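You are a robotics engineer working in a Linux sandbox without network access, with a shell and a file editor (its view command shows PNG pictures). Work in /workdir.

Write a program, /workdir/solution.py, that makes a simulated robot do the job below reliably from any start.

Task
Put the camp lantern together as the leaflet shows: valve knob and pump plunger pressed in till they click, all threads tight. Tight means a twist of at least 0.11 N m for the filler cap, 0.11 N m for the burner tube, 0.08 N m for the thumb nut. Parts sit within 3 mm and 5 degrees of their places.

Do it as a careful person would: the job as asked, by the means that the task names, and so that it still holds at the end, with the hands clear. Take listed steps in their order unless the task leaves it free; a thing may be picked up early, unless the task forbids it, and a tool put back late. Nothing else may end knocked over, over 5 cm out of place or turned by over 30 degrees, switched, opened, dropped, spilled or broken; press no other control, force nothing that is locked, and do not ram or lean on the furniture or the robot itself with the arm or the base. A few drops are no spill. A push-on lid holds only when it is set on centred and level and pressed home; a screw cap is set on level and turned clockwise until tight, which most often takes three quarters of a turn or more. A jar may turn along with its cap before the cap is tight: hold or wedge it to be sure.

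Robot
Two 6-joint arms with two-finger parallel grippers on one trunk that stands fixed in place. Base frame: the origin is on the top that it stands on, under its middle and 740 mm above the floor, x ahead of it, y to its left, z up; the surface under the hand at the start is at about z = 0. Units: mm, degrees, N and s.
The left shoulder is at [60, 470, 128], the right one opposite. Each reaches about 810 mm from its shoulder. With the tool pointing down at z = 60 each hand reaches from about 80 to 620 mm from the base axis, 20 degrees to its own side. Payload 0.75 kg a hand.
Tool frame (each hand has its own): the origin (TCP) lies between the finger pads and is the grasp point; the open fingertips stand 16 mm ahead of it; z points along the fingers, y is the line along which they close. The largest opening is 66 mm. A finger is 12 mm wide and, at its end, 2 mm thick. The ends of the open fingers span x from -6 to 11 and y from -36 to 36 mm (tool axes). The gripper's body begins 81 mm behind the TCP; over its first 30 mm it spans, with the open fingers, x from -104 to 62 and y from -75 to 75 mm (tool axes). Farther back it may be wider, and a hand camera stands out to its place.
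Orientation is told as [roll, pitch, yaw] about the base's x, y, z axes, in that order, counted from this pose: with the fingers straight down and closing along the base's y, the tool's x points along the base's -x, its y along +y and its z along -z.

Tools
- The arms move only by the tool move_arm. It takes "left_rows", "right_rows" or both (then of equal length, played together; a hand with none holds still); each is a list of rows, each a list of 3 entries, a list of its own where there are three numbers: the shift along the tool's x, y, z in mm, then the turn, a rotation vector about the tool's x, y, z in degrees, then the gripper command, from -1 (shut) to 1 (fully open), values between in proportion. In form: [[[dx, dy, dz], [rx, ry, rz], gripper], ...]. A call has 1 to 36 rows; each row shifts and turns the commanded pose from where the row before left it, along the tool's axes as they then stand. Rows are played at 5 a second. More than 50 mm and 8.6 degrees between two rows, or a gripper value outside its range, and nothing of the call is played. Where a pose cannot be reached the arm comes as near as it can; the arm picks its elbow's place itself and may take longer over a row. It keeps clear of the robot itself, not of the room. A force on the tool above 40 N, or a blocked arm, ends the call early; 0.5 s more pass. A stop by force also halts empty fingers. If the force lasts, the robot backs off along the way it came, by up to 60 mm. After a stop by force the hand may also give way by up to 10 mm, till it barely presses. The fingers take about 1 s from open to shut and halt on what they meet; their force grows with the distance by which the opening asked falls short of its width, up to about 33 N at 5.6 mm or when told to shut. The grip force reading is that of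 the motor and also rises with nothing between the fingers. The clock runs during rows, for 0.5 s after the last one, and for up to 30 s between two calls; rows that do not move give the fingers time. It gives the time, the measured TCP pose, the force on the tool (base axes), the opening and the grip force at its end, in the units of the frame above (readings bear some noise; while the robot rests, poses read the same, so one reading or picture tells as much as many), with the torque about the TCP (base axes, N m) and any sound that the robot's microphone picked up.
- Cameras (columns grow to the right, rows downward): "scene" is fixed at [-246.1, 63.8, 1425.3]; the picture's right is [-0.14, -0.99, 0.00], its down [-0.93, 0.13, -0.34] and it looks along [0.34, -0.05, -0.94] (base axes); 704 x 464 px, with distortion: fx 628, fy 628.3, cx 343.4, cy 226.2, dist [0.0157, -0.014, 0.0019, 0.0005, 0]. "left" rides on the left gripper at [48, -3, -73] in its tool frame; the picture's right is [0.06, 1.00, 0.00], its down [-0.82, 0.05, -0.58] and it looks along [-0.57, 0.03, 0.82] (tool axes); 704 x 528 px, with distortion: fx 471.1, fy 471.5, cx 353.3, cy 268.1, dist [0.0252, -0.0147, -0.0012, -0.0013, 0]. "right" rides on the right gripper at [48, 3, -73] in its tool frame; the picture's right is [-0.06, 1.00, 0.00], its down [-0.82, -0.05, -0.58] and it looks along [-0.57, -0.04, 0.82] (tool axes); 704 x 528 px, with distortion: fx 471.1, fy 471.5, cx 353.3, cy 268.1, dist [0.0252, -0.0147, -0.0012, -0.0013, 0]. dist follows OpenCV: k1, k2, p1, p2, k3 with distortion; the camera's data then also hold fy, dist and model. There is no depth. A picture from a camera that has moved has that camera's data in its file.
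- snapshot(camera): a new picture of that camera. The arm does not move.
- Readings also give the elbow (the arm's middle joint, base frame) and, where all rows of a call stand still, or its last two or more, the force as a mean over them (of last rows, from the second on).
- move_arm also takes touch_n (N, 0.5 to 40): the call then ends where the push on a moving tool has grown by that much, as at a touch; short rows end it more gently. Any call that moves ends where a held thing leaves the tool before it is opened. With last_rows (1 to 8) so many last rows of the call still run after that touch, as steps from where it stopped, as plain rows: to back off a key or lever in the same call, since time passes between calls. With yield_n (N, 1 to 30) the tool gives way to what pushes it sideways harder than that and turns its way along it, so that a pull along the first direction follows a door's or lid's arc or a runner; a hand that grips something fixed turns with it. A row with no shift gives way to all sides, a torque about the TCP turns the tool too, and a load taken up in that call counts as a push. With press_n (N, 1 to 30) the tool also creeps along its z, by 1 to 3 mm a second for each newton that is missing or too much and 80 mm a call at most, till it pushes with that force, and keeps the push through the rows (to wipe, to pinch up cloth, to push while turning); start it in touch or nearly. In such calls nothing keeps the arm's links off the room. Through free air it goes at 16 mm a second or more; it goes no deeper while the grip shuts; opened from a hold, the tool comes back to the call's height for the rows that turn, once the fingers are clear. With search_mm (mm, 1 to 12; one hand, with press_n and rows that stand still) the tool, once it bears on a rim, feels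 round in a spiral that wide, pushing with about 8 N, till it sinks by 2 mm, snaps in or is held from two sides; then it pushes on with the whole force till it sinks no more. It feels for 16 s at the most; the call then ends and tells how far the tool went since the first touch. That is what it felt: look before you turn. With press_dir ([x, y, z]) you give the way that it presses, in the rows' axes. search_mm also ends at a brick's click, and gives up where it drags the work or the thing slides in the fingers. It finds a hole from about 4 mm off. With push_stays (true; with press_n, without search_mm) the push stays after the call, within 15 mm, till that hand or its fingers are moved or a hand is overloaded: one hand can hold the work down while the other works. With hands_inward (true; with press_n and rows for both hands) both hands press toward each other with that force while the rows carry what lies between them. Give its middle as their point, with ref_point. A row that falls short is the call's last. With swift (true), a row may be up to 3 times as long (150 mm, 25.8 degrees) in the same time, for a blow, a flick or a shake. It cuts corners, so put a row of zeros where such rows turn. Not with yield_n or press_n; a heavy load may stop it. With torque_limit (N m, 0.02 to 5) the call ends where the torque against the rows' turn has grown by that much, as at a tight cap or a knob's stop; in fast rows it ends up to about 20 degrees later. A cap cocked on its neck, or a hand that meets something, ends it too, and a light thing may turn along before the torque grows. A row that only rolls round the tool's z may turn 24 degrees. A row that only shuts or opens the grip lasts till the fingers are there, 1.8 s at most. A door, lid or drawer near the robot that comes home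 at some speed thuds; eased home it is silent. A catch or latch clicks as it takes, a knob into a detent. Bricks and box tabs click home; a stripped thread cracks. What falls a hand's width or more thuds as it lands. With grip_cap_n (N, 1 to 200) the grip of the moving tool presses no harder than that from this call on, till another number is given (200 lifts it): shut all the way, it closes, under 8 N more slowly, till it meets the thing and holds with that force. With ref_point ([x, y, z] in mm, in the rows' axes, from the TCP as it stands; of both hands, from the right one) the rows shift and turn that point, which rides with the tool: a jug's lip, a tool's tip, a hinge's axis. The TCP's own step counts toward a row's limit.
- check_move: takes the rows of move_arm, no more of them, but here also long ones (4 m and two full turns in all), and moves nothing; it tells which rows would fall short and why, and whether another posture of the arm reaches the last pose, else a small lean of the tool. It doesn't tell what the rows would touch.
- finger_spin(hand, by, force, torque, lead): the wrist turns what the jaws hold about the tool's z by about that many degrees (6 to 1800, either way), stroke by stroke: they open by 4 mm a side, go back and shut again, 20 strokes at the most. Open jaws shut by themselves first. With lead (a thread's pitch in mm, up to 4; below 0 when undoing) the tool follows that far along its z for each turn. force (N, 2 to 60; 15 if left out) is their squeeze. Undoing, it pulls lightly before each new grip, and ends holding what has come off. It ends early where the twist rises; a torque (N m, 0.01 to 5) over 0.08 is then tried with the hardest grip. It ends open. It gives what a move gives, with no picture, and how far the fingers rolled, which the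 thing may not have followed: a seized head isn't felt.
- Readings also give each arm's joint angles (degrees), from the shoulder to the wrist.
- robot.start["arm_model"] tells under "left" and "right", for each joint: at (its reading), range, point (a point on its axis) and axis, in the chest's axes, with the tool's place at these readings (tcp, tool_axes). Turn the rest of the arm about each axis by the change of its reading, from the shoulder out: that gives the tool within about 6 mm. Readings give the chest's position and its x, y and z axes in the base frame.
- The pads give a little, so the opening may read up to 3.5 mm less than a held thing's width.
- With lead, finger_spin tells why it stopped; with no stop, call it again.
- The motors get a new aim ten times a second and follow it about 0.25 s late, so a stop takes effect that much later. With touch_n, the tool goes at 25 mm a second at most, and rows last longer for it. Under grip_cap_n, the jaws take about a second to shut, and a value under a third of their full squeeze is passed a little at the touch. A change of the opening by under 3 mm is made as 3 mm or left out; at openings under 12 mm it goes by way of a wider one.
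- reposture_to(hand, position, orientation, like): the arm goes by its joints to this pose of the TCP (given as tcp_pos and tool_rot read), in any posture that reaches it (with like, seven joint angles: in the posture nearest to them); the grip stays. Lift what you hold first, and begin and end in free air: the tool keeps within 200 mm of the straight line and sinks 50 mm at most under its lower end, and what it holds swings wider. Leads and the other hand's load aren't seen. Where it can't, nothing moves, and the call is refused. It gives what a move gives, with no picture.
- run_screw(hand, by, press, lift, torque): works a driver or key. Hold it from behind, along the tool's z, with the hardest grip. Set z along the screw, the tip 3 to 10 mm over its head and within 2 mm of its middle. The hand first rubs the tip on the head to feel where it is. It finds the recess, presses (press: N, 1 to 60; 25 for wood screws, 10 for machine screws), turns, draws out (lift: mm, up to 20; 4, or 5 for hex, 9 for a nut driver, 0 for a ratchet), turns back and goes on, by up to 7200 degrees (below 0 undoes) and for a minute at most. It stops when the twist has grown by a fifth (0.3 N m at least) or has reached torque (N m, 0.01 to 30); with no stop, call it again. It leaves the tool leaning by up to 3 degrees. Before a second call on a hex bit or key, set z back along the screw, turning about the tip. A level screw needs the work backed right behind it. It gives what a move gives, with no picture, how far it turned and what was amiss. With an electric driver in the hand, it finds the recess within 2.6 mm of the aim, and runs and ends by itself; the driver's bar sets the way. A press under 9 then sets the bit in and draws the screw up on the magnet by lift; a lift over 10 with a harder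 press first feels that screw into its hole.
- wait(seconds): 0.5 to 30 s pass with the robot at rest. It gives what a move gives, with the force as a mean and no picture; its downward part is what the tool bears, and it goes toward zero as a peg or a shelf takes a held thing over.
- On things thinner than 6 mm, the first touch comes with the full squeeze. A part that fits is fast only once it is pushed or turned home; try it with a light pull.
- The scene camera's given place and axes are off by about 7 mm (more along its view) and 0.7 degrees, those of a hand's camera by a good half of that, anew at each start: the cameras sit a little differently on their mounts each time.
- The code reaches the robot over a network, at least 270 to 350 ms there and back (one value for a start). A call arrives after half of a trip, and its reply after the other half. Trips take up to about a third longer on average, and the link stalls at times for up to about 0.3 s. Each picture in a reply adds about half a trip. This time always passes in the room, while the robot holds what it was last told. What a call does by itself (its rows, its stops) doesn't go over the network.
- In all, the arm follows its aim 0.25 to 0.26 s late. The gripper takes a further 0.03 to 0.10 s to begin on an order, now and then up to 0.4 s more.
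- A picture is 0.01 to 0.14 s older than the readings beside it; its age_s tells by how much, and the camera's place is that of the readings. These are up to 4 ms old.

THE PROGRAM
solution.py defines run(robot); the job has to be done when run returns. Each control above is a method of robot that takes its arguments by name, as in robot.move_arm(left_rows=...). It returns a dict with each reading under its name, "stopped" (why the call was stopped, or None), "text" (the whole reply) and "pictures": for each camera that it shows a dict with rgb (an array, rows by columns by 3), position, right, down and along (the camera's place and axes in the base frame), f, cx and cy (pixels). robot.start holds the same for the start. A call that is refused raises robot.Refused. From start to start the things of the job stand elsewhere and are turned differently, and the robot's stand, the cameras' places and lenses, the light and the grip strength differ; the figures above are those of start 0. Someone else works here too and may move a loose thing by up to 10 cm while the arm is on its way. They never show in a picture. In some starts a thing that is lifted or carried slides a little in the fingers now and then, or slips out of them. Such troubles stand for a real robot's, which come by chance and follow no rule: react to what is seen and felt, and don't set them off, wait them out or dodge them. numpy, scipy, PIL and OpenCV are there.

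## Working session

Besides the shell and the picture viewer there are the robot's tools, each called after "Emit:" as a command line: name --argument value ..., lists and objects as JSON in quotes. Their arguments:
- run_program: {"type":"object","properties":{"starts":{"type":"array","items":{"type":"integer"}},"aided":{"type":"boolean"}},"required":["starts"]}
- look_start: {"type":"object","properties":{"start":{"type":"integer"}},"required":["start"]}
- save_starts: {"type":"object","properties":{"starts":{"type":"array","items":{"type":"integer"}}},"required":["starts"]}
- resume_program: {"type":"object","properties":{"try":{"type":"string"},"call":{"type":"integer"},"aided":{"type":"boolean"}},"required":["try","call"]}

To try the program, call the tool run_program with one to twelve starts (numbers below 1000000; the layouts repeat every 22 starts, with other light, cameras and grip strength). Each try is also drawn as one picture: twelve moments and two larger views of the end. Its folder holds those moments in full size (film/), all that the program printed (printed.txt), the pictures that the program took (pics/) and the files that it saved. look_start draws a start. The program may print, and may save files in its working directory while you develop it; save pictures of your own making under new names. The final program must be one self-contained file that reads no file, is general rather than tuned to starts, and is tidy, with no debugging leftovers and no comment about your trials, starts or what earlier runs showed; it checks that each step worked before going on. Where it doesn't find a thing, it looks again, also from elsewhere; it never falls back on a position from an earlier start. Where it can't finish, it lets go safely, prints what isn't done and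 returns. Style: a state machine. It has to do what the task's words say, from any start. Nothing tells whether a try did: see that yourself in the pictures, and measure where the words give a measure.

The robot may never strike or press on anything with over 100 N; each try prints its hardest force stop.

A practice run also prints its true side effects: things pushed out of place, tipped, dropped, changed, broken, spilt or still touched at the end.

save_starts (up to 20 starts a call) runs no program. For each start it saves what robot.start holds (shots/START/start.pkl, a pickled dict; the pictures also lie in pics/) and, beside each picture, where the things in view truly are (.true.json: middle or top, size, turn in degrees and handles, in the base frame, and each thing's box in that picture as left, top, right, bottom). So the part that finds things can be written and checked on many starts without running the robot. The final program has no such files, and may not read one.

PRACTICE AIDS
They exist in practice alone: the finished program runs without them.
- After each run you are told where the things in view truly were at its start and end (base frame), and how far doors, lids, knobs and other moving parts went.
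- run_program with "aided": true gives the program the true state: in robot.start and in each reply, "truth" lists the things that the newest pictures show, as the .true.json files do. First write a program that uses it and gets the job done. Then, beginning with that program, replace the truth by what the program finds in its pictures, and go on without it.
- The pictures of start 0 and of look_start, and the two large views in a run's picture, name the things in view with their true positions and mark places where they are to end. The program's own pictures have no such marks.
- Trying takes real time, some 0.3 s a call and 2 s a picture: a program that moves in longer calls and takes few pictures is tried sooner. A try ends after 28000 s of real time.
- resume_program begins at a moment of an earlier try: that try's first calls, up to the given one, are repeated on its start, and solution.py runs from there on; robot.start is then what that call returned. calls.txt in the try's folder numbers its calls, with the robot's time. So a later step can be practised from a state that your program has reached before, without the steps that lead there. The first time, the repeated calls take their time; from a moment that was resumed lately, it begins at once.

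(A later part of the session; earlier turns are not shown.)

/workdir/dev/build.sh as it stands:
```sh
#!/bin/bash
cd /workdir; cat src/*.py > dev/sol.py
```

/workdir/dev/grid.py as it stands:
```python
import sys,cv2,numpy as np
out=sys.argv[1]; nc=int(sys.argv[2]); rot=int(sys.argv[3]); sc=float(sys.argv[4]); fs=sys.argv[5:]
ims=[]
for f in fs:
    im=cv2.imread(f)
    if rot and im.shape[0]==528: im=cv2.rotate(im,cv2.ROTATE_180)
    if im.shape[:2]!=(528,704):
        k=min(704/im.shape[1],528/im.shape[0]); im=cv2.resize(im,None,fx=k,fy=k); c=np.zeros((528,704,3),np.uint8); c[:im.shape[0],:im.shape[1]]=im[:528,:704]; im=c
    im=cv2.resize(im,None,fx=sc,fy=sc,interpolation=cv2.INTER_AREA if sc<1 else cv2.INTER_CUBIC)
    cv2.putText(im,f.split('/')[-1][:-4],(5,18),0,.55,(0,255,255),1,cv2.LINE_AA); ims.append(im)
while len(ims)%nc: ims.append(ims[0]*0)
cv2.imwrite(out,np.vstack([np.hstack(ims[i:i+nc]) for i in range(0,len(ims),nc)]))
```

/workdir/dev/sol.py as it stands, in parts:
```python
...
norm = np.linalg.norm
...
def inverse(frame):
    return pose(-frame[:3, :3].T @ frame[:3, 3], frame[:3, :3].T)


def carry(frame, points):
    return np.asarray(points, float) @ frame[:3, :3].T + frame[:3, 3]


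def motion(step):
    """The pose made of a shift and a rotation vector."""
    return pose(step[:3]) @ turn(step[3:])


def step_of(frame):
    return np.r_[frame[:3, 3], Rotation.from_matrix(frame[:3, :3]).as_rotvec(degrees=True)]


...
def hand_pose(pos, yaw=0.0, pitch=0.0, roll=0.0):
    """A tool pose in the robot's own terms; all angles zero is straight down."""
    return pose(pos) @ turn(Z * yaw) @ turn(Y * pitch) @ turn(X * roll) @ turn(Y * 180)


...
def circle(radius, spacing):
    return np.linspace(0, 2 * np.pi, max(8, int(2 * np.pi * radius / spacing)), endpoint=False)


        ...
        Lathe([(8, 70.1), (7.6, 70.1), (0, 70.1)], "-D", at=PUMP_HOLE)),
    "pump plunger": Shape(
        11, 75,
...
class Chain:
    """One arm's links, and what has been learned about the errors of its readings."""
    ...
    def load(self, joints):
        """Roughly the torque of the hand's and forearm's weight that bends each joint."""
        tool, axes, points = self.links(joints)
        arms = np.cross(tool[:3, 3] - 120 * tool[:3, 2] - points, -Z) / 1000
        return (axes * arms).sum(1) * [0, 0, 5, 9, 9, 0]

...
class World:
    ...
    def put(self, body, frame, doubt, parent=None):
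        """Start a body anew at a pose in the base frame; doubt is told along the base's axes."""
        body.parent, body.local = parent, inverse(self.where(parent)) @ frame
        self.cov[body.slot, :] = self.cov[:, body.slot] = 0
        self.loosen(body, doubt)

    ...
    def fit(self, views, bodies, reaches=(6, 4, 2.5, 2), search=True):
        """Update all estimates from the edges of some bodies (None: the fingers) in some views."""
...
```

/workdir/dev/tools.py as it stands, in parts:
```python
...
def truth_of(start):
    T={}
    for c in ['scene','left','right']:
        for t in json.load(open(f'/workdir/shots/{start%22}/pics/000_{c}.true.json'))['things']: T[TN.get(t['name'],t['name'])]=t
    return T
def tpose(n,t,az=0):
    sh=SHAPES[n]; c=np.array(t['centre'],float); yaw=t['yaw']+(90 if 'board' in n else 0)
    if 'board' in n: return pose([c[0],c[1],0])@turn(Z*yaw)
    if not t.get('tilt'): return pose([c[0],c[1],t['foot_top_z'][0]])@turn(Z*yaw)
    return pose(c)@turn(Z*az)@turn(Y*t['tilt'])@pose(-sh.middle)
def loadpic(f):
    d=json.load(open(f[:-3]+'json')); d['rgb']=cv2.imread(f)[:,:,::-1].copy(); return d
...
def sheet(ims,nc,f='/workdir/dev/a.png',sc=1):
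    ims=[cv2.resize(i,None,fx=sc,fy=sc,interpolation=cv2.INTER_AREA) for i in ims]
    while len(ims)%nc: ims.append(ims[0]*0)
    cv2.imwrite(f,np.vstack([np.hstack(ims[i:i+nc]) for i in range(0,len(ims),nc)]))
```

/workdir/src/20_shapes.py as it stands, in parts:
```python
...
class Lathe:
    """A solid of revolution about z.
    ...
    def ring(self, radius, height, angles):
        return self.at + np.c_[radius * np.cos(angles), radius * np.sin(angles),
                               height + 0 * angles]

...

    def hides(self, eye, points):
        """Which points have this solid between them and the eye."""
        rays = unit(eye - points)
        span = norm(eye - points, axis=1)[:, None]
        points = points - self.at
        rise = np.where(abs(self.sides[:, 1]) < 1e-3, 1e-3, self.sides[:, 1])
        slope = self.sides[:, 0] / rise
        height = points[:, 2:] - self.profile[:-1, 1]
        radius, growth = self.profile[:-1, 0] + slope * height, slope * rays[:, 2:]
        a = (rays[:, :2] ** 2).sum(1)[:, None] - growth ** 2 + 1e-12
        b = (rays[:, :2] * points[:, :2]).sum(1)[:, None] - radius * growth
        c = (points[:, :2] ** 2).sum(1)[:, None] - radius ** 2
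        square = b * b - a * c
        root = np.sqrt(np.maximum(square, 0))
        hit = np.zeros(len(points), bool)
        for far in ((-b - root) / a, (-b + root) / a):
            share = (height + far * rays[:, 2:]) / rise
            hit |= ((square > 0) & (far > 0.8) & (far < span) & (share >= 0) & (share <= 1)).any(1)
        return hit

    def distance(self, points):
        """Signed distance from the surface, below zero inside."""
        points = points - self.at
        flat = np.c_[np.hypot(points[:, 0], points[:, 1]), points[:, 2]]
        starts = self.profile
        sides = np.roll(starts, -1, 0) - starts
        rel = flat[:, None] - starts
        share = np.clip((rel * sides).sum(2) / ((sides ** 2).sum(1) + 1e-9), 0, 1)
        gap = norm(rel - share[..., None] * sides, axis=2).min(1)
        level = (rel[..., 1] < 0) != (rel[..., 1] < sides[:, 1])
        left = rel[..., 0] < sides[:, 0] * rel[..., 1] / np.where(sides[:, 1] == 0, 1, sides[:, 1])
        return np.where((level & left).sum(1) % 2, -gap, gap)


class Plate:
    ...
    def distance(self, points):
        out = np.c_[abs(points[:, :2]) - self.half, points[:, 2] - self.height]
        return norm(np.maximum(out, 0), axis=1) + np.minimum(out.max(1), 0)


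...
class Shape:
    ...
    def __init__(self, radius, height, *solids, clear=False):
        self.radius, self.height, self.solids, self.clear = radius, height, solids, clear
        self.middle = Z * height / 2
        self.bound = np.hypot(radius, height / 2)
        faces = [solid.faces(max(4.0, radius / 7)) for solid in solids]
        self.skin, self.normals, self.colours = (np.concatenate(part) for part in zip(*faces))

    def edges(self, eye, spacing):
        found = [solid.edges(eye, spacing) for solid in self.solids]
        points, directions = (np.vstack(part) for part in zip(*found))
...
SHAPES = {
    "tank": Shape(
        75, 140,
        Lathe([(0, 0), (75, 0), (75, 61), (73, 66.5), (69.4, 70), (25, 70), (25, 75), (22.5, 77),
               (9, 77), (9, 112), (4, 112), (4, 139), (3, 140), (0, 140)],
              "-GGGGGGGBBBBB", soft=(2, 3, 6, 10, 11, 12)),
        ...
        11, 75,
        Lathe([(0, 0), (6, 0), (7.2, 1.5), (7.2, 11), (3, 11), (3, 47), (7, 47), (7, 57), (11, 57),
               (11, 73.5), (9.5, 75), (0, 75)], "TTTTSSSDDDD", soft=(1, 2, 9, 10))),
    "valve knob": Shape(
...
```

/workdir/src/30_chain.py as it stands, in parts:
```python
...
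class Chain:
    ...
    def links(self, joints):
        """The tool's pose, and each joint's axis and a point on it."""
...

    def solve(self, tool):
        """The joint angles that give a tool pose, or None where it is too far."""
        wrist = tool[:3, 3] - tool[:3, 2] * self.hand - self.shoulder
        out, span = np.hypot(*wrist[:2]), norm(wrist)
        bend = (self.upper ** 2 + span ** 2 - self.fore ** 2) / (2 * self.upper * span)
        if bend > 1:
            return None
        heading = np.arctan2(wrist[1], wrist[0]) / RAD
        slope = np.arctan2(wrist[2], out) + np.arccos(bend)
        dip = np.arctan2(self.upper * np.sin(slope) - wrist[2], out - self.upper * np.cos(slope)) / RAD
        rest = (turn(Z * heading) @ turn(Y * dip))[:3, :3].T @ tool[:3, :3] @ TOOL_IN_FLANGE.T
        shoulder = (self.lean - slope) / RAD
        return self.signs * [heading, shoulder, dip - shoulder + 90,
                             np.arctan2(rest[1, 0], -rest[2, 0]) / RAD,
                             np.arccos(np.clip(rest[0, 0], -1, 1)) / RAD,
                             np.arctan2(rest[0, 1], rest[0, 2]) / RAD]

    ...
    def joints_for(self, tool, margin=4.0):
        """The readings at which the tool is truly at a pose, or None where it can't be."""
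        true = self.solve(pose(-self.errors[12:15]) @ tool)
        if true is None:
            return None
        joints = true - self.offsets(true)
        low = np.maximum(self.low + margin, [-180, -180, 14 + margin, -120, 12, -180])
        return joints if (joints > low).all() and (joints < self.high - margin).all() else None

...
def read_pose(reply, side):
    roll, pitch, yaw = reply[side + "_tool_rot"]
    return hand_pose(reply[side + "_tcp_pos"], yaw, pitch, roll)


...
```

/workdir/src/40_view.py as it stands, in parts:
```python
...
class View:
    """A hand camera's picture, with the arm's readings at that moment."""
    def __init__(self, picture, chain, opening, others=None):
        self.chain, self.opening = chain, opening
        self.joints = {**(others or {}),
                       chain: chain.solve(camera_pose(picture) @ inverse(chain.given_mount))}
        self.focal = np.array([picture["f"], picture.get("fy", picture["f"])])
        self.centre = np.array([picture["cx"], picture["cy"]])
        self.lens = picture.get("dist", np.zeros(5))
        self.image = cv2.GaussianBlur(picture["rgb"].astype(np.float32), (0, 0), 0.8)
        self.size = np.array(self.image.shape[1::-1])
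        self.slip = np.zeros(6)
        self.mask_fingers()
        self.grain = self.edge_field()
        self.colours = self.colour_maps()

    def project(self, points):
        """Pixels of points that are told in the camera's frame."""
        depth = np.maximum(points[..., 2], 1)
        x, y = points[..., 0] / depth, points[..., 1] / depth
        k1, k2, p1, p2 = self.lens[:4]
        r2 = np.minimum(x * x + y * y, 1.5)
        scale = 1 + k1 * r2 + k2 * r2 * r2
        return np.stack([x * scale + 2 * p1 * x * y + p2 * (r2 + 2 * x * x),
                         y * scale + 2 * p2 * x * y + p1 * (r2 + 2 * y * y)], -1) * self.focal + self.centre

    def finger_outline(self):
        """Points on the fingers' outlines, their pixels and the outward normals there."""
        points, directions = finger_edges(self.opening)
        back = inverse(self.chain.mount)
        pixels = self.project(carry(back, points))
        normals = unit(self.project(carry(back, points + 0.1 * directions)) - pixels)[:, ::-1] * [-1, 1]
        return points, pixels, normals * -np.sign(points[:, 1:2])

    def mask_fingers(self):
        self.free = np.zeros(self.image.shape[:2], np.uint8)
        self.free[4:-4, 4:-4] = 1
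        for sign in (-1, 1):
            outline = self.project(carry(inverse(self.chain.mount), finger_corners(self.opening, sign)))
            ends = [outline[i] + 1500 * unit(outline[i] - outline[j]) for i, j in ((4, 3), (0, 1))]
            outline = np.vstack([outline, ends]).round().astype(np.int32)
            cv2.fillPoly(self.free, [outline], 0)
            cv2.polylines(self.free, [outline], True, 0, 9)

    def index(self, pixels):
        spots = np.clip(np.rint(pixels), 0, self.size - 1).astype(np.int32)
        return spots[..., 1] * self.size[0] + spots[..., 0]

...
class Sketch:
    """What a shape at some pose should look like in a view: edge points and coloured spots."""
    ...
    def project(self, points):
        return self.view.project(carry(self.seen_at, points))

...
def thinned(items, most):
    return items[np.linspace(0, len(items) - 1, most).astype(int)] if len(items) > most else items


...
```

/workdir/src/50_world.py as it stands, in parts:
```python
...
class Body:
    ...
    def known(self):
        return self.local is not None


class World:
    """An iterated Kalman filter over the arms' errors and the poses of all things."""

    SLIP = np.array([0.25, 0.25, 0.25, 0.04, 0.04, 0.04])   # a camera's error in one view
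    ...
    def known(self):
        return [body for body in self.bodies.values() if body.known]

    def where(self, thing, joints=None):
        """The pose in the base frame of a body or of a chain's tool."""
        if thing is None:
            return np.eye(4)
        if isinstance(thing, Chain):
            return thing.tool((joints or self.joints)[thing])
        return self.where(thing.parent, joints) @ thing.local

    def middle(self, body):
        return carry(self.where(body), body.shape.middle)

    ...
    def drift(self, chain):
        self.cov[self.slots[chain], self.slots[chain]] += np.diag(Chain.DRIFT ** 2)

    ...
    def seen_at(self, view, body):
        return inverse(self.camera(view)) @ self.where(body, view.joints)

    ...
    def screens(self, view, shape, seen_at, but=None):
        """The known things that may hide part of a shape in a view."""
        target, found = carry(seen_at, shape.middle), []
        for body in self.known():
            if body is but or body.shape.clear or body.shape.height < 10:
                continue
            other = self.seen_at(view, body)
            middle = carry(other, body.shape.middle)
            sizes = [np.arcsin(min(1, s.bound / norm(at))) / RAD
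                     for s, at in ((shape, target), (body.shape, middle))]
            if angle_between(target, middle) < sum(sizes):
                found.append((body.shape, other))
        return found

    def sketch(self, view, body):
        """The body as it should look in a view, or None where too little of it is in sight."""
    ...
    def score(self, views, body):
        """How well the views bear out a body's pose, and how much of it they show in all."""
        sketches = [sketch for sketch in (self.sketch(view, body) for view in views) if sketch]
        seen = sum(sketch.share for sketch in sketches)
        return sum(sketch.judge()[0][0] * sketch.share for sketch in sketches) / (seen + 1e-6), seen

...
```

```bash
cd /workdir; cat >> dev/tools.py <<'E'
def loadset(st):
    S=pickle.load(open(f'/workdir/shots/{st}/start.pkl','rb'))
    ch={s:Chain(S,s) for s in('left','right')}; w=World(list(ch.values()))
    el,er,loc,sl=pickle.load(open(f'/workdir/dev/w{st}.pkl','rb')); ch['left'].errors=el; ch['right'].errors=er
    w.cov[:32,:32]=np.eye(32)*1e-6
    V={}
    for s,c in ch.items():
        V[s]=[View(loadpic(f),c,66.) for f in sorted(glob.glob(f'/workdir/runs/007_start{st}/pics/*_{s}.png'))[1:]]
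        for v,x in zip(V[s],sl[s]): v.slip=x
    for n,l in loc.items(): w.put(w[n],l,[.1,.1,.05,.02,.02,.1])
    return w,ch,V
def crop(w,v,b,size=300,draw=True,pad=1.25):
    sa=w.seen_at(v,b); m=carry(sa,b.shape.middle); c=v.project(m); r=b.shape.bound*pad*v.focal[0]/m[2]
    k=size/(2*r); M=np.array([[k,0,size/2-k*c[0]],[0,k,size/2-k*c[1]]])
    im=cv2.warpAffine((255*(v.image.clip(0,255)/255)**.7).astype(np.uint8)[:,:,::-1].copy(),M,(size,size),flags=cv2.INTER_CUBIC)
    if draw:
        s=Sketch(v,b.shape,sa,w.screens(v,b.shape,sa,b),spacing=8/k)
        for x in s.pixels@M[:,:2].T+M[:,2]:
            if abs(x).max()<3000: cv2.circle(im,(int(x[0]*8+.5),int(x[1]*8+.5)),6,(255,0,255),-1,cv2.LINE_AA,3)
    return cv2.rotate(im,cv2.ROTATE_180)
E
cat > dev/t3.py <<'E'
from tools import *
ims=[]
for st in (5,15,0):
    w,ch,V=loadset(st); T=truth_of(st); b=w['pump plunger']; VV=V['left']+V['right']
    best=None
    for az in range(0,360,10):
        w.put(b,tpose(b.name,T[b.name],az),[2,2,2,5,5,5]); s=w.score(V['left'][::4],b)[0]
        if best is None or s>best[0]: best=(s,az)
    w.put(b,tpose(b.name,T[b.name],best[1]),[2,2,2,5,5,5])
    good=[v for v in VV if w.sketch(v,b) and w.sketch(v,b).share>.9]
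    good.sort(key=lambda v:norm(w.seen_at(v,b)[:3,3]))
    w.fit(good[:12],[b]); print(st,best,T[b.name],w.middle(b),w.where(b)[:3,2],w.score(good,b))
    ims+=[crop(w,v,b,420,pad=1.1) for v in good[:3]]
    del V,VV,good
sheet(ims,3)
E
python3 dev/t3.py
```

```text
5 (np.float64(0.584744374570163), 0) {'name': 'pump plunger', 'centre': [336.0, 235.0, 16.0], 'size': [22.0, 22.0, 75.0], 'yaw': -180.0, 'tilt': 86, 'foot_top_z': [2.0, 29.0]} [336.35 235.47  15.6 ] [1.   0.01 0.06] (np.float64(0.4472702420052371), np.float64(20.81839160839161))
15 (np.float64(0.38289930819788404), 260) {'name': 'pump plunger', 'centre': [368.0, 126.0, 16.0], 'size': [22.0, 22.0, 75.0], 'yaw': 85.0, 'tilt': 86, 'foot_top_z': [2.0, 29.0]} [368.01 126.66  15.72] [-0.11 -0.99  0.07] (np.float64(0.5832604026956675), np.float64(30.722036878110185))
0 (np.float64(0.470586056421098), 290) {'name': 'pump plunger', 'centre': [317.0, 97.0, 16.0], 'size': [22.0, 22.0, 75.0], 'yaw': 107.0, 'tilt': 86, 'foot_top_z': [2.0, 29.0]} [317.16  98.18  15.8 ] [ 0.3  -0.95  0.04] (np.float64(0.591798746861667), np.float64(18.936363636363637))
```

View /workdir/dev/a.png

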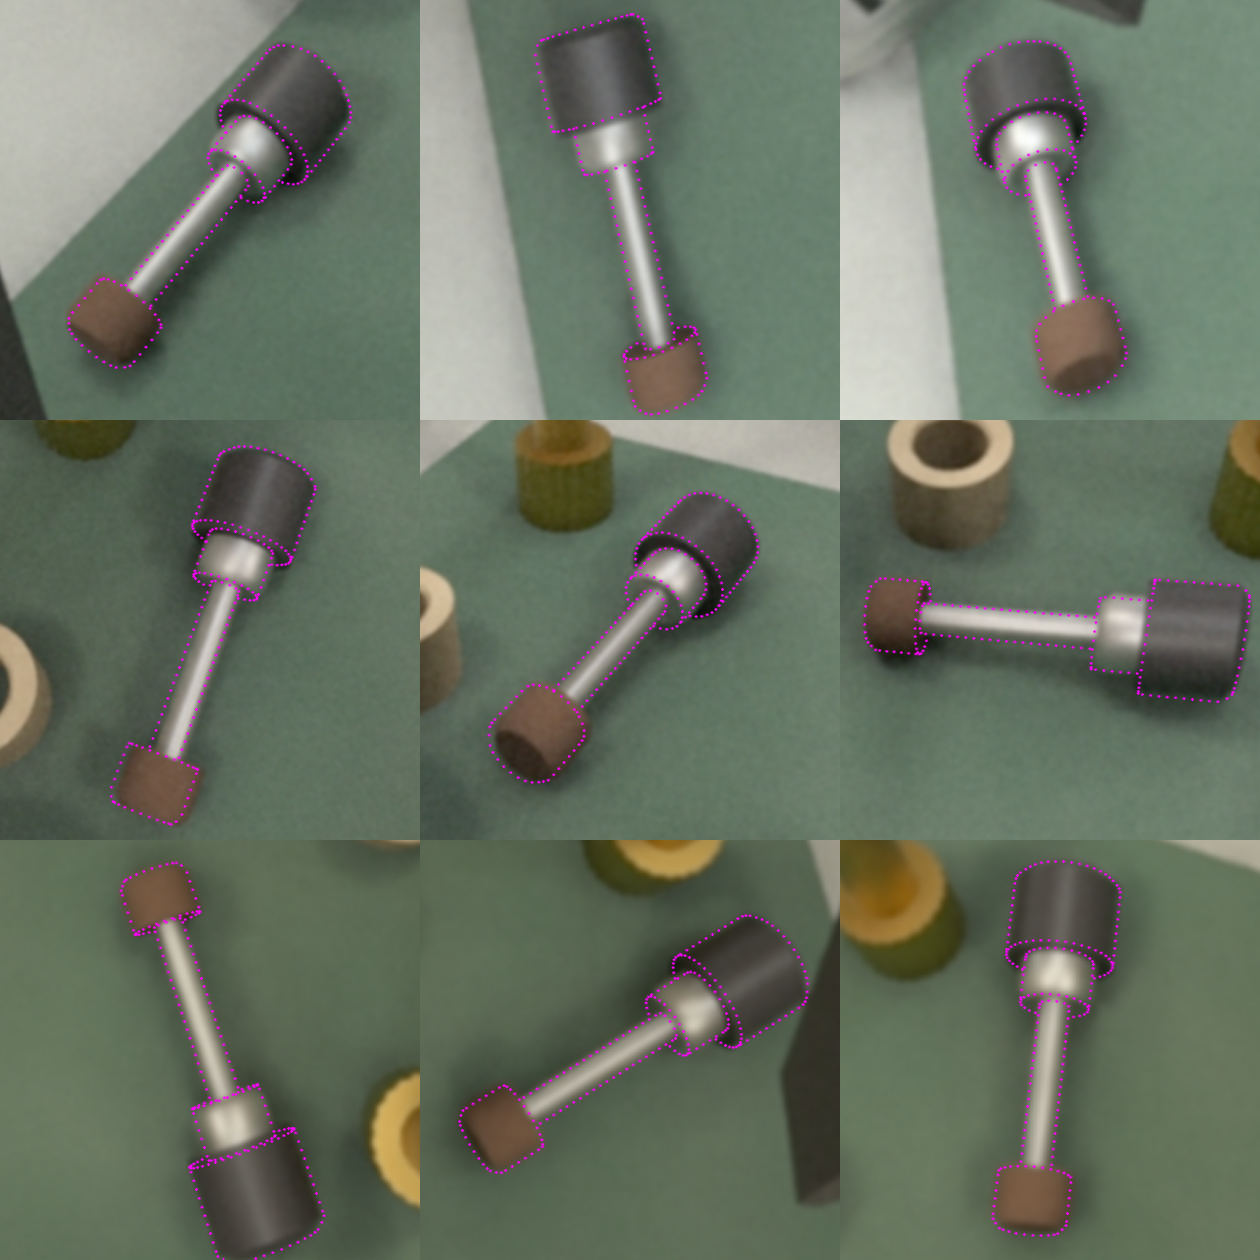

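```bash
cd /workdir; ls runs/008_start5/pics | grep png | tr '\n' ' '; python3 dev/grid.py dev/a.png 2 1 0.9 $(ls runs/008_start5/pics/*_left.png | tail -4)
```

```text
000_left.png 000_right.png 000_scene.png 007_left.png 010_left.png 013_left.png 015_left.png 018_left.png 023_right.png 026_right.png 028_right.png 031_right.png 033_right.png 039_left.png 041_left.png 044_left.png 046_left.png 
```

View /workdir/dev/a.png

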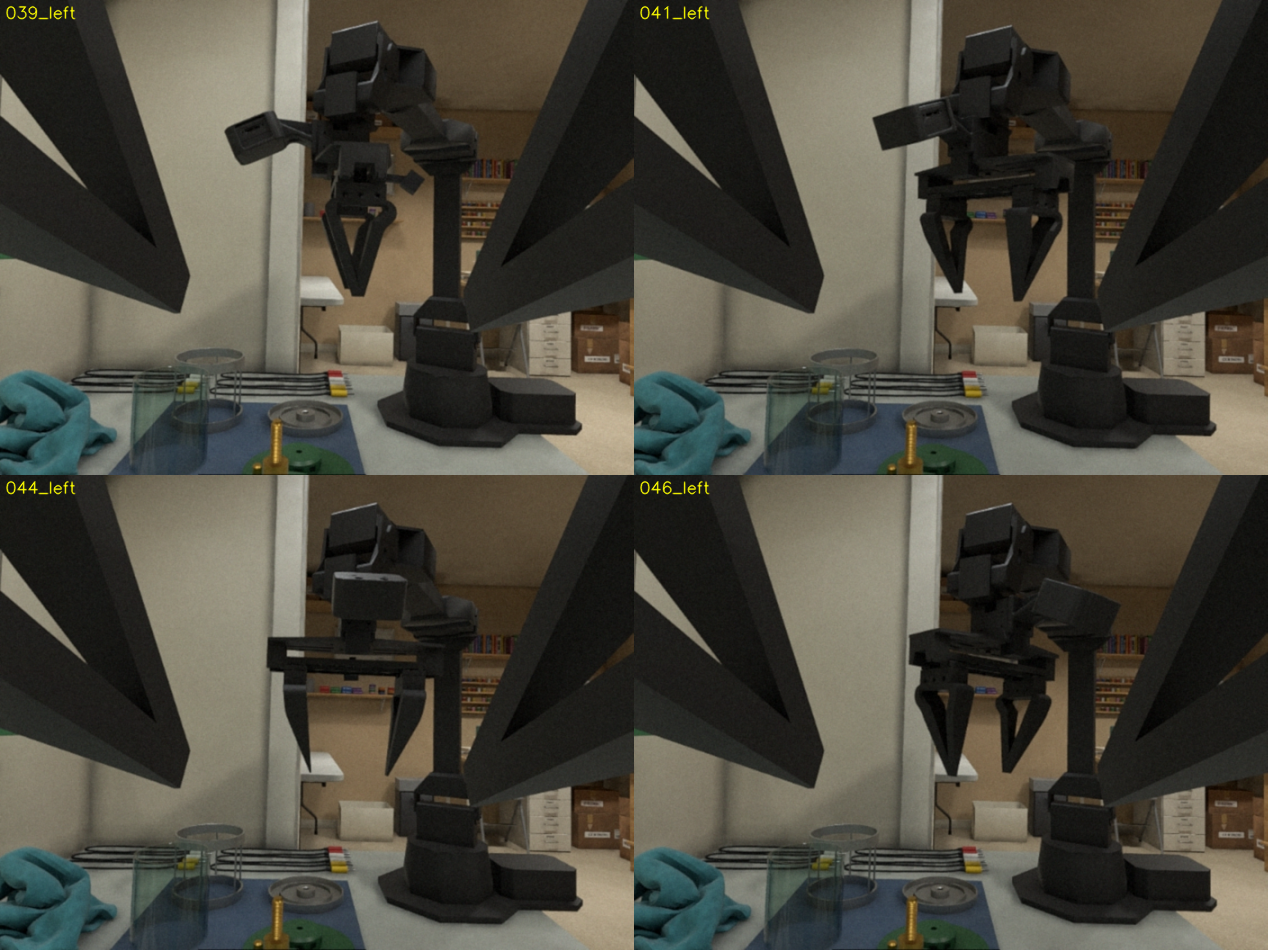

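```bash
cd /workdir
python3 - <<'E'
s=open('src/40_view.py').read()
s=s.replace('''        self.lens = picture.get("dist", np.zeros(5))
        self.image = cv2.GaussianBlur(picture["rgb"].astype(np.float32), (0, 0), 0.8)
        self.size = np.array(self.image.shape[1::-1])
''','''        self.size = np.array(picture["rgb"].shape[1::-1])
        self.image = cv2.GaussianBlur(self.undistorted(picture), (0, 0), 0.8)
''')
a=s.index('    def project(self, points):\n        """Pixels'); b=s.index('    def finger_outline')
s=s[:a]+'''    def undistorted(self, picture):
        matrix = np.vstack([np.c_[np.diag(self.focal), self.centre], Z])
        maps = cv2.initUndistortRectifyMap(matrix, np.array(picture.get("dist", np.zeros(5))), None,
                                           matrix, tuple(self.size.tolist()), cv2.CV_32FC1)
        return cv2.remap(picture["rgb"].astype(np.float32), *maps, cv2.INTER_CUBIC,
                         borderMode=cv2.BORDER_REPLICATE).clip(0, 255)

    def project(self, points):
        """Pixels of points that are told in the camera's frame."""
        return points[..., :2] / np.maximum(points[..., 2:], 1) * self.focal + self.centre

'''+s[b:]
s=s.replace("self.free[4:-4, 4:-4] = 1","self.free[6:-6, 6:-6] = 1")
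open('src/40_view.py','w').write(s)
s=open('src/20_shapes.py').read()
s=s.replace('''Lathe([(0, 0), (6, 0), (7.2, 1.5), (7.2, 11), (3, 11), (3, 47), (7, 47), (7, 57), (11, 57),
               (11, 73.5), (9.5, 75), (0, 75)]''','''Lathe([(0, 0), (5.6, 0), (7, 1.8), (7, 11.3), (3, 11.3), (3, 47.7), (7, 47.7), (7, 57),
               (11, 57), (11, 73.5), (9.5, 75), (0, 75)]''')
open('src/20_shapes.py','w').write(s)
E
python3 - <<'E'
import json,glob
import numpy as np
for st in range(22):
    T={}
    for c in ['scene','left','right']:
        for t in json.load(open(f'/workdir/shots/{st}/pics/000_{c}.true.json'))['things']: T[t['name']]=t
    L=T['lantern leaflet']; G=T.get('green parts board'); K=T['lantern tank']
    far=max((t['centre'][0],n[-7:]) for n,t in T.items() if n not in('lantern leaflet','teal t-shirt') and 'size' in t and t['centre'][1]>-200 and t['centre'][0]<560)
    print(st,L['centre'][:2],L['yaw'],G and G['centre'][:2],'foot-edge',G and L['centre'][0]-96.5-G['centre'][0]-110,far,'tank',K['centre'][:2],round(np.hypot(K['centre'][0]-60,K['centre'][1]+470)),[n for n in T if n not in ('lantern leaflet','teal t-shirt','lantern tank','green parts board','blue parts board','steel collar','burner pan','mesh mantle','lantern globe','globe guard','lantern hood','filler cap','valve knob','pump plunger','burner tube','thumb nut')], T.get('teal t-shirt',{}).get('centre'))
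E
```

```text
0 [583.0, 203.0] -90.0 [295.0, 150.0] foot-edge 81.5 (415.0, ' collar') tank [283.0, -91.0] 440 [] [569.0, -313.0, 30.0]
1 [581.0, 210.0] -92.0 [295.0, 150.0] foot-edge 79.5 (397.0, 'plunger') tank [234.0, -97.0] 412 [] [569.0, -313.0, 30.0]
2 [629.0, 172.0] -90.0 [345.0, 150.0] foot-edge 77.5 (473.0, 'plunger') tank [306.0, -82.0] 459 [] [619.0, -313.0, 30.0]
3 [575.0, 215.0] -90.0 [295.0, 150.0] foot-edge 73.5 (381.0, 'rn tank') tank [381.0, -106.0] 485 [] [569.0, -312.0, 30.0]
4 [625.0, 315.0] -90.0 [345.0, 250.0] foot-edge 73.5 (462.0, 'umb nut') tank [355.0, 1.0] 556 [] [619.0, -213.0, 30.0]
5 [629.0, 213.0] -91.0 [345.0, 150.0] foot-edge 77.5 (436.0, ' collar') tank [305.0, -91.0] 451 [] [619.0, -313.0, 30.0]
6 [625.0, 215.0] -90.0 [345.0, 150.0] foot-edge 73.5 (467.0, ' collar') tank [333.0, -102.0] 458 [] [619.0, -313.0, 30.0]
7 [620.0, 195.0] -87.0 [345.0, 150.0] foot-edge 68.5 (420.0, 'umb nut') tank [322.0, -96.0] 457 [] [619.0, -312.0, 30.0]
8 [627.0, 141.0] -89.0 [345.0, 150.0] foot-edge 75.5 (454.0, ' mantle') tank [346.0, -92.0] 474 [] [619.0, -313.0, 30.0]
9 [625.0, 215.0] -90.0 [345.0, 150.0] foot-edge 73.5 (438.0, ' collar') tank [394.0, -73.0] 519 [] [619.0, -313.0, 30.0]
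10 [624.0, 208.0] -89.0 [345.0, 150.0] foot-edge 72.5 (451.0, 'umb nut') tank [345.0, -99.0] 468 [] [619.0, -313.0, 30.0]
11 [631.0, 171.0] -90.0 [345.0, 150.0] foot-edge 79.5 (410.0, 'er tube') tank [393.0, -93.0] 503 [] [619.0, -312.0, 30.0]
12 [628.0, 153.0] -89.0 [345.0, 150.0] foot-edge 76.5 (410.0, 'er tube') tank [365.0, -90.0] 487 [] [619.0, -313.0, 30.0]
13 [625.0, 215.0] -90.0 [345.0, 150.0] foot-edge 73.5 (449.0, 'plunger') tank [386.0, -97.0] 495 [] [619.0, -313.0, 30.0]
14 [627.0, 212.0] -88.0 [345.0, 150.0] foot-edge 75.5 (436.0, 'plunger') tank [341.0, -92.0] 471 [] [619.0, -313.0, 30.0]
15 [623.0, 215.0] -89.0 [345.0, 150.0] foot-edge 71.5 (506.0, ' mantle') tank [312.0, -78.0] 466 [] [619.0, -313.0, 30.0]
16 [629.0, 216.0] -89.0 [345.0, 150.0] foot-edge 77.5 (468.0, 'umb nut') tank [352.0, -84.0] 484 [] [619.0, -312.0, 30.0]
17 [630.0, 95.0] -90.0 [345.0, 150.0] foot-edge 78.5 (509.0, ' mantle') tank [304.0, -87.0] 454 [] [619.0, -312.0, 30.0]
18 [629.0, 90.0] -90.0 [345.0, 150.0] foot-edge 77.5 (463.0, 'umb nut') tank [379.0, -86.0] 499 [] [619.0, -312.0, 30.0]
19 [632.0, 195.0] -92.0 [345.0, 150.0] foot-edge 80.5 (418.0, 'plunger') tank [400.0, -99.0] 503 [] [619.0, -312.0, 30.0]
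20 [615.0, 195.0] -86.0 [345.0, 150.0] foot-edge 63.5 (438.0, ' mantle') tank [306.0, -82.0] 459 [] [619.0, -313.0, 30.0]
21 [625.0, 315.0] -90.0 [345.0, 250.0] foot-edge 73.5 (454.0, ' collar') tank [401.0, 7.0] 586 [] [619.0, -213.0, 30.0]
```

```bash
cd /workdir; cat > src/60_room.py <<'E'
# ------------------------------------------------------------------ free space

# The hand behind its fingers, as boxes (low corner, high corner) in the tool's frame.
HAND_BOXES = np.array([[(-30, -76, -112), (30, 76, -77)],        # rail
                       [(-42, -42, -235), (42, 42, -100)],       # motor and wrist
                       [(-120, -38, -160), (-30, 38, -102)],     # large camera
                       [(30, -16, -106), (62, 16, -72)]])        # small camera
HAND_CORNERS = np.array([corner for box in HAND_BOXES for corner in itertools.product(*box.T)], float)


def hand_distance(points, opening):
    """A lower bound on the distance from the hand, for points told in the tool's frame."""
    outward, behind = abs(points[:, 1]) - opening / 2, 16 - points[:, 2]
    fingers = np.max([-outward, -behind, behind - 100, outward - np.minimum(3 + 0.32 * behind, 21),
                      abs(points[:, 0] - 1) - np.minimum(7 + 0.27 * behind, 27)], axis=0)
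    boxes = np.maximum(HAND_BOXES[:, 0] - points[:, None], points[:, None] - HAND_BOXES[:, 1])
    return np.minimum(fingers, boxes.max(2).min(1))


def hand_corners(opening):
    fingers = [(x, sign * (opening / 2 + y), z) for sign in (-1, 1)
               for x, y, z in ((-6, 1, 16), (9, 1, 16), (-26, 21, -50), (26, 21, -50))]
    return np.vstack([fingers, HAND_CORNERS])


class Room:
    """What a hand has to keep clear of, as the world model has it now."""

    def __init__(self, world, close_to=(), without=()):
        standing = [body for body in world.known() if not body.held and body not in without]
        things = [body for body in standing if not body.shape.flat]
        self.cloud = np.vstack([np.zeros((0, 3))]
                               + [carry(world.where(body), body.shape.hull) for body in things])
        self.margins = np.concatenate([[]] + [np.full(len(body.shape.hull), 0 if body in close_to else 4)
                                              for body in things])
        self.boards = [(inverse(world.where(body)), body.shape) for body in standing if body.shape.flat]
        self.posts = np.array([(0, 0)] + [chain.shoulder[:2] for chain in world.slots])
        # The leaflet leans back from behind the green board and the parts that lie round it.
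        behind = [world.middle(body)[0] + (165 if body.shape.flat else 15)
                  for body in world.known() if not body.held and world.middle(body)[1] > -60]
        self.leaflet_foot = max(behind + [420])

    def floor(self, spot):
        """The height of what a thing would stand on at a spot."""
        return max([0] + [shape.height for back, shape in self.boards
                          if shape.distance(carry(back, [[*spot[:2], 3]]))[0] < 0])

    def furniture_distance(self, points):
        x, y, z = points.T
        leaflet = np.max([(self.leaflet_foot - x) * 0.94 + z * 0.34, -130 - y, z - 290], axis=0)
        posts = norm(points[:, None, :2] - self.posts, axis=2).min(1) - 80
        return np.min([z, leaflet - 2, posts, y + 610]
                      + [shape.distance(carry(back, points)) for back, shape in self.boards], axis=0)

    def clearance(self, tool, opening, held=None):
        """How far the hand at a pose, and what it holds, is from touching anything."""
        corners = hand_corners(opening)
        points = carry(inverse(tool), self.cloud)
        near = norm(points + 70 * Z, axis=1) < 210
        gaps = [hand_distance(points[near], opening) - self.margins[near]]
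        if held is not None:
            corners = np.vstack([corners, carry(held.local, thinned(held.shape.hull, 60))])
            gaps.append(held.shape.outer_distance(carry(inverse(held.local), points[near])))
        return np.concatenate(gaps + [self.furniture_distance(carry(tool, corners))]).min()


E
cat > src/70_arm.py <<'E'
# -------------------------------------------------------------------------- arms

class Trouble(Exception):
    """Something did not go as planned; the job lets go safely, looks again and retries."""


class Arm:
    """Moves one arm to true poses and takes its pictures."""

    OPEN = 66.0
    # How far a joint's command has to lead its reading before friction lets it move down or up.
    SLACK = np.array([[-0.25, -2.1, -0.8, -0.25, -0.25, -0.3], [0.25, -0.25, 0.1, 0.25, 0.35, 0.3]])

    def __init__(self, robot, world, chain):
        self.robot, self.world, self.chain, self.side = robot, world, chain, chain.side
        self.world.joints[chain] = chain.solve(read_pose(robot.start, self.side))
        self.lead = self.SLACK.mean(0)
        self.asked = self.opening = self.OPEN
        self.squeeze, self.heard = 200, ""
        own = np.sign(chain.shoulder[1])
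        self.park = chain.solve(hand_pose([250, own * 370, 290], yaw=-own * 30, pitch=-15))

    @property
    def joints(self):
        return self.world.joints[self.chain]

    @property
    def tool(self):
        return self.world.where(self.chain)

    @property
    def held(self):
        return next((body for body in self.world.known() if body.parent is self.chain), None)

    def order(self, control, **arguments):
        """Call one of the robot's controls and take in its readings."""
        try:
            reply = getattr(self.robot, control)(**arguments)
        except self.robot.Refused as refusal:
            raise Trouble(f"the robot refused a call: {refusal}") from refusal
        self.world.joints = {chain: chain.solve(read_pose(reply, chain.side), stretch=True)
                             for chain in self.world.slots}
        self.opening = reply[self.side + "_gripper_width"]
        self.heard += reply["text"]
        return reply

    def play(self, steps, **options):
        """Play rows that are given as steps along the tool's axes, with the present grip."""
        grip = float(np.clip(self.asked / 33 - 1, -1, 1))
        rows = [[step[:3].tolist(), step[3:].tolist(), grip] for step in steps]
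        return self.order("move_arm", **{self.side + "_rows": rows}, grip_cap_n=self.squeeze, **options)

    def rest(self, rows, **options):
        return self.play([np.zeros(6)] * rows, **options)

    def command(self, aims, rest=0):
        """Take the motors' command through some joint angles."""
        for first in range(0, len(aims), 32):
            before, some = self.joints, aims[first:first + 32]
            poses = [self.chain.links(aim)[0] for aim in [before + self.lead, *some]]
            steps = [step_of(inverse(a) @ b) for a, b in zip(poses, poses[1:])]
            reply = self.play(steps + [np.zeros(6)] * rest * (first + 32 >= len(aims)))
            self.lead = np.clip(some[-1] - self.joints, *self.SLACK)
            last = some[-1] - (some[-3] if len(some) > 2 else before + self.lead)
            moved = self.joints - before
            sliding = (abs(moved) > 0.15) & (moved * last > 0) & ((len(some) < 3) | (abs(last) > 0.1))
            self.lead = np.where(sliding, np.where(moved > 0, self.SLACK[1], self.SLACK[0]), self.lead)
            if reply["stopped"] or abs(some[-1] - self.joints).max() > 6:
                self.lead = self.SLACK.mean(0)
                raise Trouble(f"the {self.side} arm fell short: {reply['stopped'] or 'out of reach'}")

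    def follow(self, waypoints, speed=1.0, rest=0):
        """Go through joint waypoints, easing in and out, and ahead of friction."""
        corners = np.array([self.joints, *waypoints])
        marks = np.linspace(0, len(waypoints), 8 * len(waypoints) + 1)
        fine = along(np.arange(len(corners)), corners, marks)
        poses = [self.chain.links(joints)[0] for joints in fine]
        steps = np.array([step_of(inverse(a) @ b) for a, b in zip(poses, poses[1:])])
        effort = np.r_[0, np.cumsum(np.maximum(norm(steps[:, :3], axis=1) / 36,
                                               norm(steps[:, 3:], axis=1) / 7) + 1e-6)] / speed
        pace = [min(1, 0.35 * k, 0.35 * (count + 1 - k))
                for count in [int(np.ceil(effort[-1])) + 2] for k in range(1, count + 1)]
        path = along(effort, fine, np.cumsum(pace) / sum(pace) * effort[-1])
        aims, lead = [], self.lead
        for change, joints in zip(np.diff([self.joints, *path], axis=0), path):
            lead = np.clip(lead + np.clip(8 * change, -0.8, 0.8), *self.SLACK)
            aims.append(joints + lead)
        self.command(aims, rest)
        self.world.drift(self.chain)

    def joints_for(self, tool):
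        joints = self.chain.joints_for(tool, margin=1.5)
        if joints is None:
            raise Trouble(f"the {self.side} arm cannot reach a pose")
        return joints

    def slide(self, tool, speed=0.5, rest=1):
        """Move the tool along a straight line."""
        start = self.tool
        step = step_of(inverse(start) @ tool)
        count = 1 + int(norm(step[:3]) / 15)
        self.follow([self.joints_for(start @ motion(step * k / count)) for k in range(1, count + 1)],
                    speed, rest)

    def settle(self, tool, point=(0, 0, 0), within=0.5):
        """Nudge the joints through their slack till a point of the tool is in place."""
        wanted = self.joints_for(tool)
        for _ in range(7):
            miss = carry(tool, point) - carry(self.tool, point)
            lean = norm(step_of(inverse(self.tool) @ tool)[3:])
            if norm(miss[:2]) < within and abs(miss[2]) < 4 * within and lean < 1.5 * within:
                return
            short = wanted - self.joints
            edge = np.where(short > 0, self.SLACK[1], self.SLACK[0])
            lead = np.where(abs(short) > [0.03, 0.08, 0.06, 0.08, 0.08, 0.4],
                            self.lead + 0.85 * (edge - self.lead), self.lead)
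            self.command([(self.joints + self.lead + wanted + lead) / 2, wanted + lead], rest=1)

    def route(self, goal, room):
        """Joint waypoints to a goal, raised at the shoulder as far as needed to stay clear."""
        def clearance(*corners):
            tools = [self.chain.tool(joints) for a, b in zip(corners, corners[1:])
                     for joints in np.linspace(a, b, 2 + int(abs((b - a) * [1, 1, 1, .4, .4, .3]).max() / 2))]
            return min(room.clearance(tool, self.opening, self.held) for tool in tools)

        def raised(joints, by):
            return np.maximum(joints - [0, by, 0, 0, 0, 0], self.chain.low + 6)

        enough = min(22, 0.8 * clearance(self.joints, self.joints), 0.8 * clearance(goal, goal))
        tried = []
        for up, down in sorted(itertools.product((0, 5, 11, 19, 30), repeat=2), key=sum):
            waypoints = [raised(self.joints, up), raised(goal, down), goal]
            tried.append((clearance(self.joints, *waypoints), len(tried), waypoints))
            if tried[-1][0] >= min(enough, enough / 0.8 - 1):
                return waypoints
        best, _, waypoints = max(tried)
        if best < min(3, 2 * enough):
            raise Trouble(f"no clear way for the {self.side} arm")
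        return waypoints

    def travel(self, goal, rest=1):
        if abs(goal - self.joints).max() > 2.5:
            self.follow(self.route(goal, Room(self.world)), 0.7 if self.held else 1.0, rest)

    def set_fingers(self, opening, squeeze=200):
        self.asked, self.squeeze = opening, squeeze
        self.rest(3)

    def press(self, force, depth=0.0, **options):
        """Creep straight down, by about depth or till the push has grown to force."""
        down = (self.tool[:3, :3].T @ -Z).tolist()
        reply = self.rest(int(np.clip(6 + depth / 2.5, 6, 36)), press_n=force, press_dir=down, **options)
        self.lead = self.SLACK.mean(0)
        return reply

    def look(self):
        picture = self.robot.snapshot(camera=self.side)["pictures"][self.side]
        return View(picture, self.chain, self.opening, self.world.joints)


def along(marks, rows, wanted):
    """Rows interpolated at other marks."""
    return np.array([np.interp(wanted, marks, column) for column in rows.T]).T


E
python3 - <<'E'
s=open('src/20_shapes.py').read()
s=s.replace('''        self.skin, self.normals, self.colours = (np.concatenate(part) for part in zip(*faces))
''','''        self.skin, self.normals, self.colours = (np.concatenate(part) for part in zip(*faces))
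        self.flat = isinstance(solids[0], Plate)
        self.hull = np.vstack([self.skin[::2]] + [solid.corners() for solid in solids])
''')
s=s.replace('''    def distance(self, points):
        return np.min([solid.distance(points) for solid in self.solids], axis=0)
''','''    def distance(self, points):
        return np.min([solid.distance(points) for solid in self.solids], axis=0)

    def outer_distance(self, points):
        """A lower bound on the distance from the cylinder that holds the shape."""
        return np.maximum(norm(points[:, :2], axis=1) - self.radius,
                          abs(points[:, 2] - self.height / 2) - self.height / 2)
''')
s=s.replace('''    def hides(self, eye, points):
        """Which''','''    def corners(self):
        return np.vstack([self.ring(radius, height, circle(radius, 7)) for radius, height in self.profile])

    def hides(self, eye, points):
        """Which''')
s=s.replace('''    def hides(self, eye, points):
        return np.zeros(len(points), bool)
''','''    def corners(self):
        return np.array(list(itertools.product(*np.outer(self.half, (-1, 1)), (0, self.height))))

    def hides(self, eye, points):
        return np.zeros(len(points), bool)
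''')
open('src/20_shapes.py','w').write(s)
s=open('src/30_chain.py').read()
s=s.replace('def solve(self, tool):','def solve(self, tool, stretch=False):')
s=s.replace('''        if bend > 1:
            return None''','''        if bend > 1 and not stretch:
            return None''').replace('np.arccos(bend)','np.arccos(min(bend, 1))')
s=s.replace("[-180, -180, 14 + margin, -120, 12, -180]","[-180, -180, 22 + 2 * margin, -120, 16 + margin, -180]")
open('src/30_chain.py','w').write(s)
s=open('src/50_world.py').read()
s=s.replace('''        return self.local is not None
''','''        return self.local is not None

    @property
    def held(self):
        return isinstance(self.parent, Chain)
''')
s=s.replace("body.shape.clear or body.shape.height < 10","body.shape.clear or body.shape.flat")
open('src/50_world.py','w').write(s)
E
dev/build.sh; cat > dev/t4.py <<'E'
from tools import *
S=pickle.load(open('shots/0/start.pkl','rb')); c=Chain(S,'right'); print(c.low,c.high)
for z in(20,100,150,230,260,305,360):
    out=[]
    for lean in(0,15,30,45):
        ok=[r for r in range(80,800,5) if c.joints_for(hand_pose([60+r,-470,z],0,-lean)) is not None]
        out.append((ok[0],ok[-1]) if ok else None)
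    print(z,out)
t=time.time()
for i in range(1000): c.joints_for(hand_pose([400,-470,100],0,0))
print(time.time()-t,{n:len(s.hull) for n,s in SHAPES.items()})
E
python3 dev/t4.py
```

```text
[-175. -104.    2. -175. -105. -175.] [175.  70. 178. 175. 126. 175.]
20 [(80, 590), (90, 640), (165, 690), (675, 735)]
100 [(80, 570), (80, 625), (100, 680), (145, 725)]
150 [(80, 555), (80, 605), (100, 665), (145, 715)]
230 [(80, 515), (80, 570), (105, 630), (145, 685)]
260 [(80, 495), (80, 550), (105, 610), (145, 670)]
305 [(80, 460), (80, 520), (105, 580), (145, 645)]
360 [(120, 390), (80, 470), (105, 535), (145, 605)]
0.1644141674041748 {'tank': 897, 'pump plunger': 231, 'valve knob': 129, 'filler cap': 153, 'steel collar': 614, 'burner pan': 646, 'burner tube': 301, 'mesh mantle': 337, 'lantern globe': 900, 'globe guard': 749, 'lantern hood': 408, 'thumb nut': 137, 'plunger stand': 128, 'green board': 49, 'blue board': 53}
```

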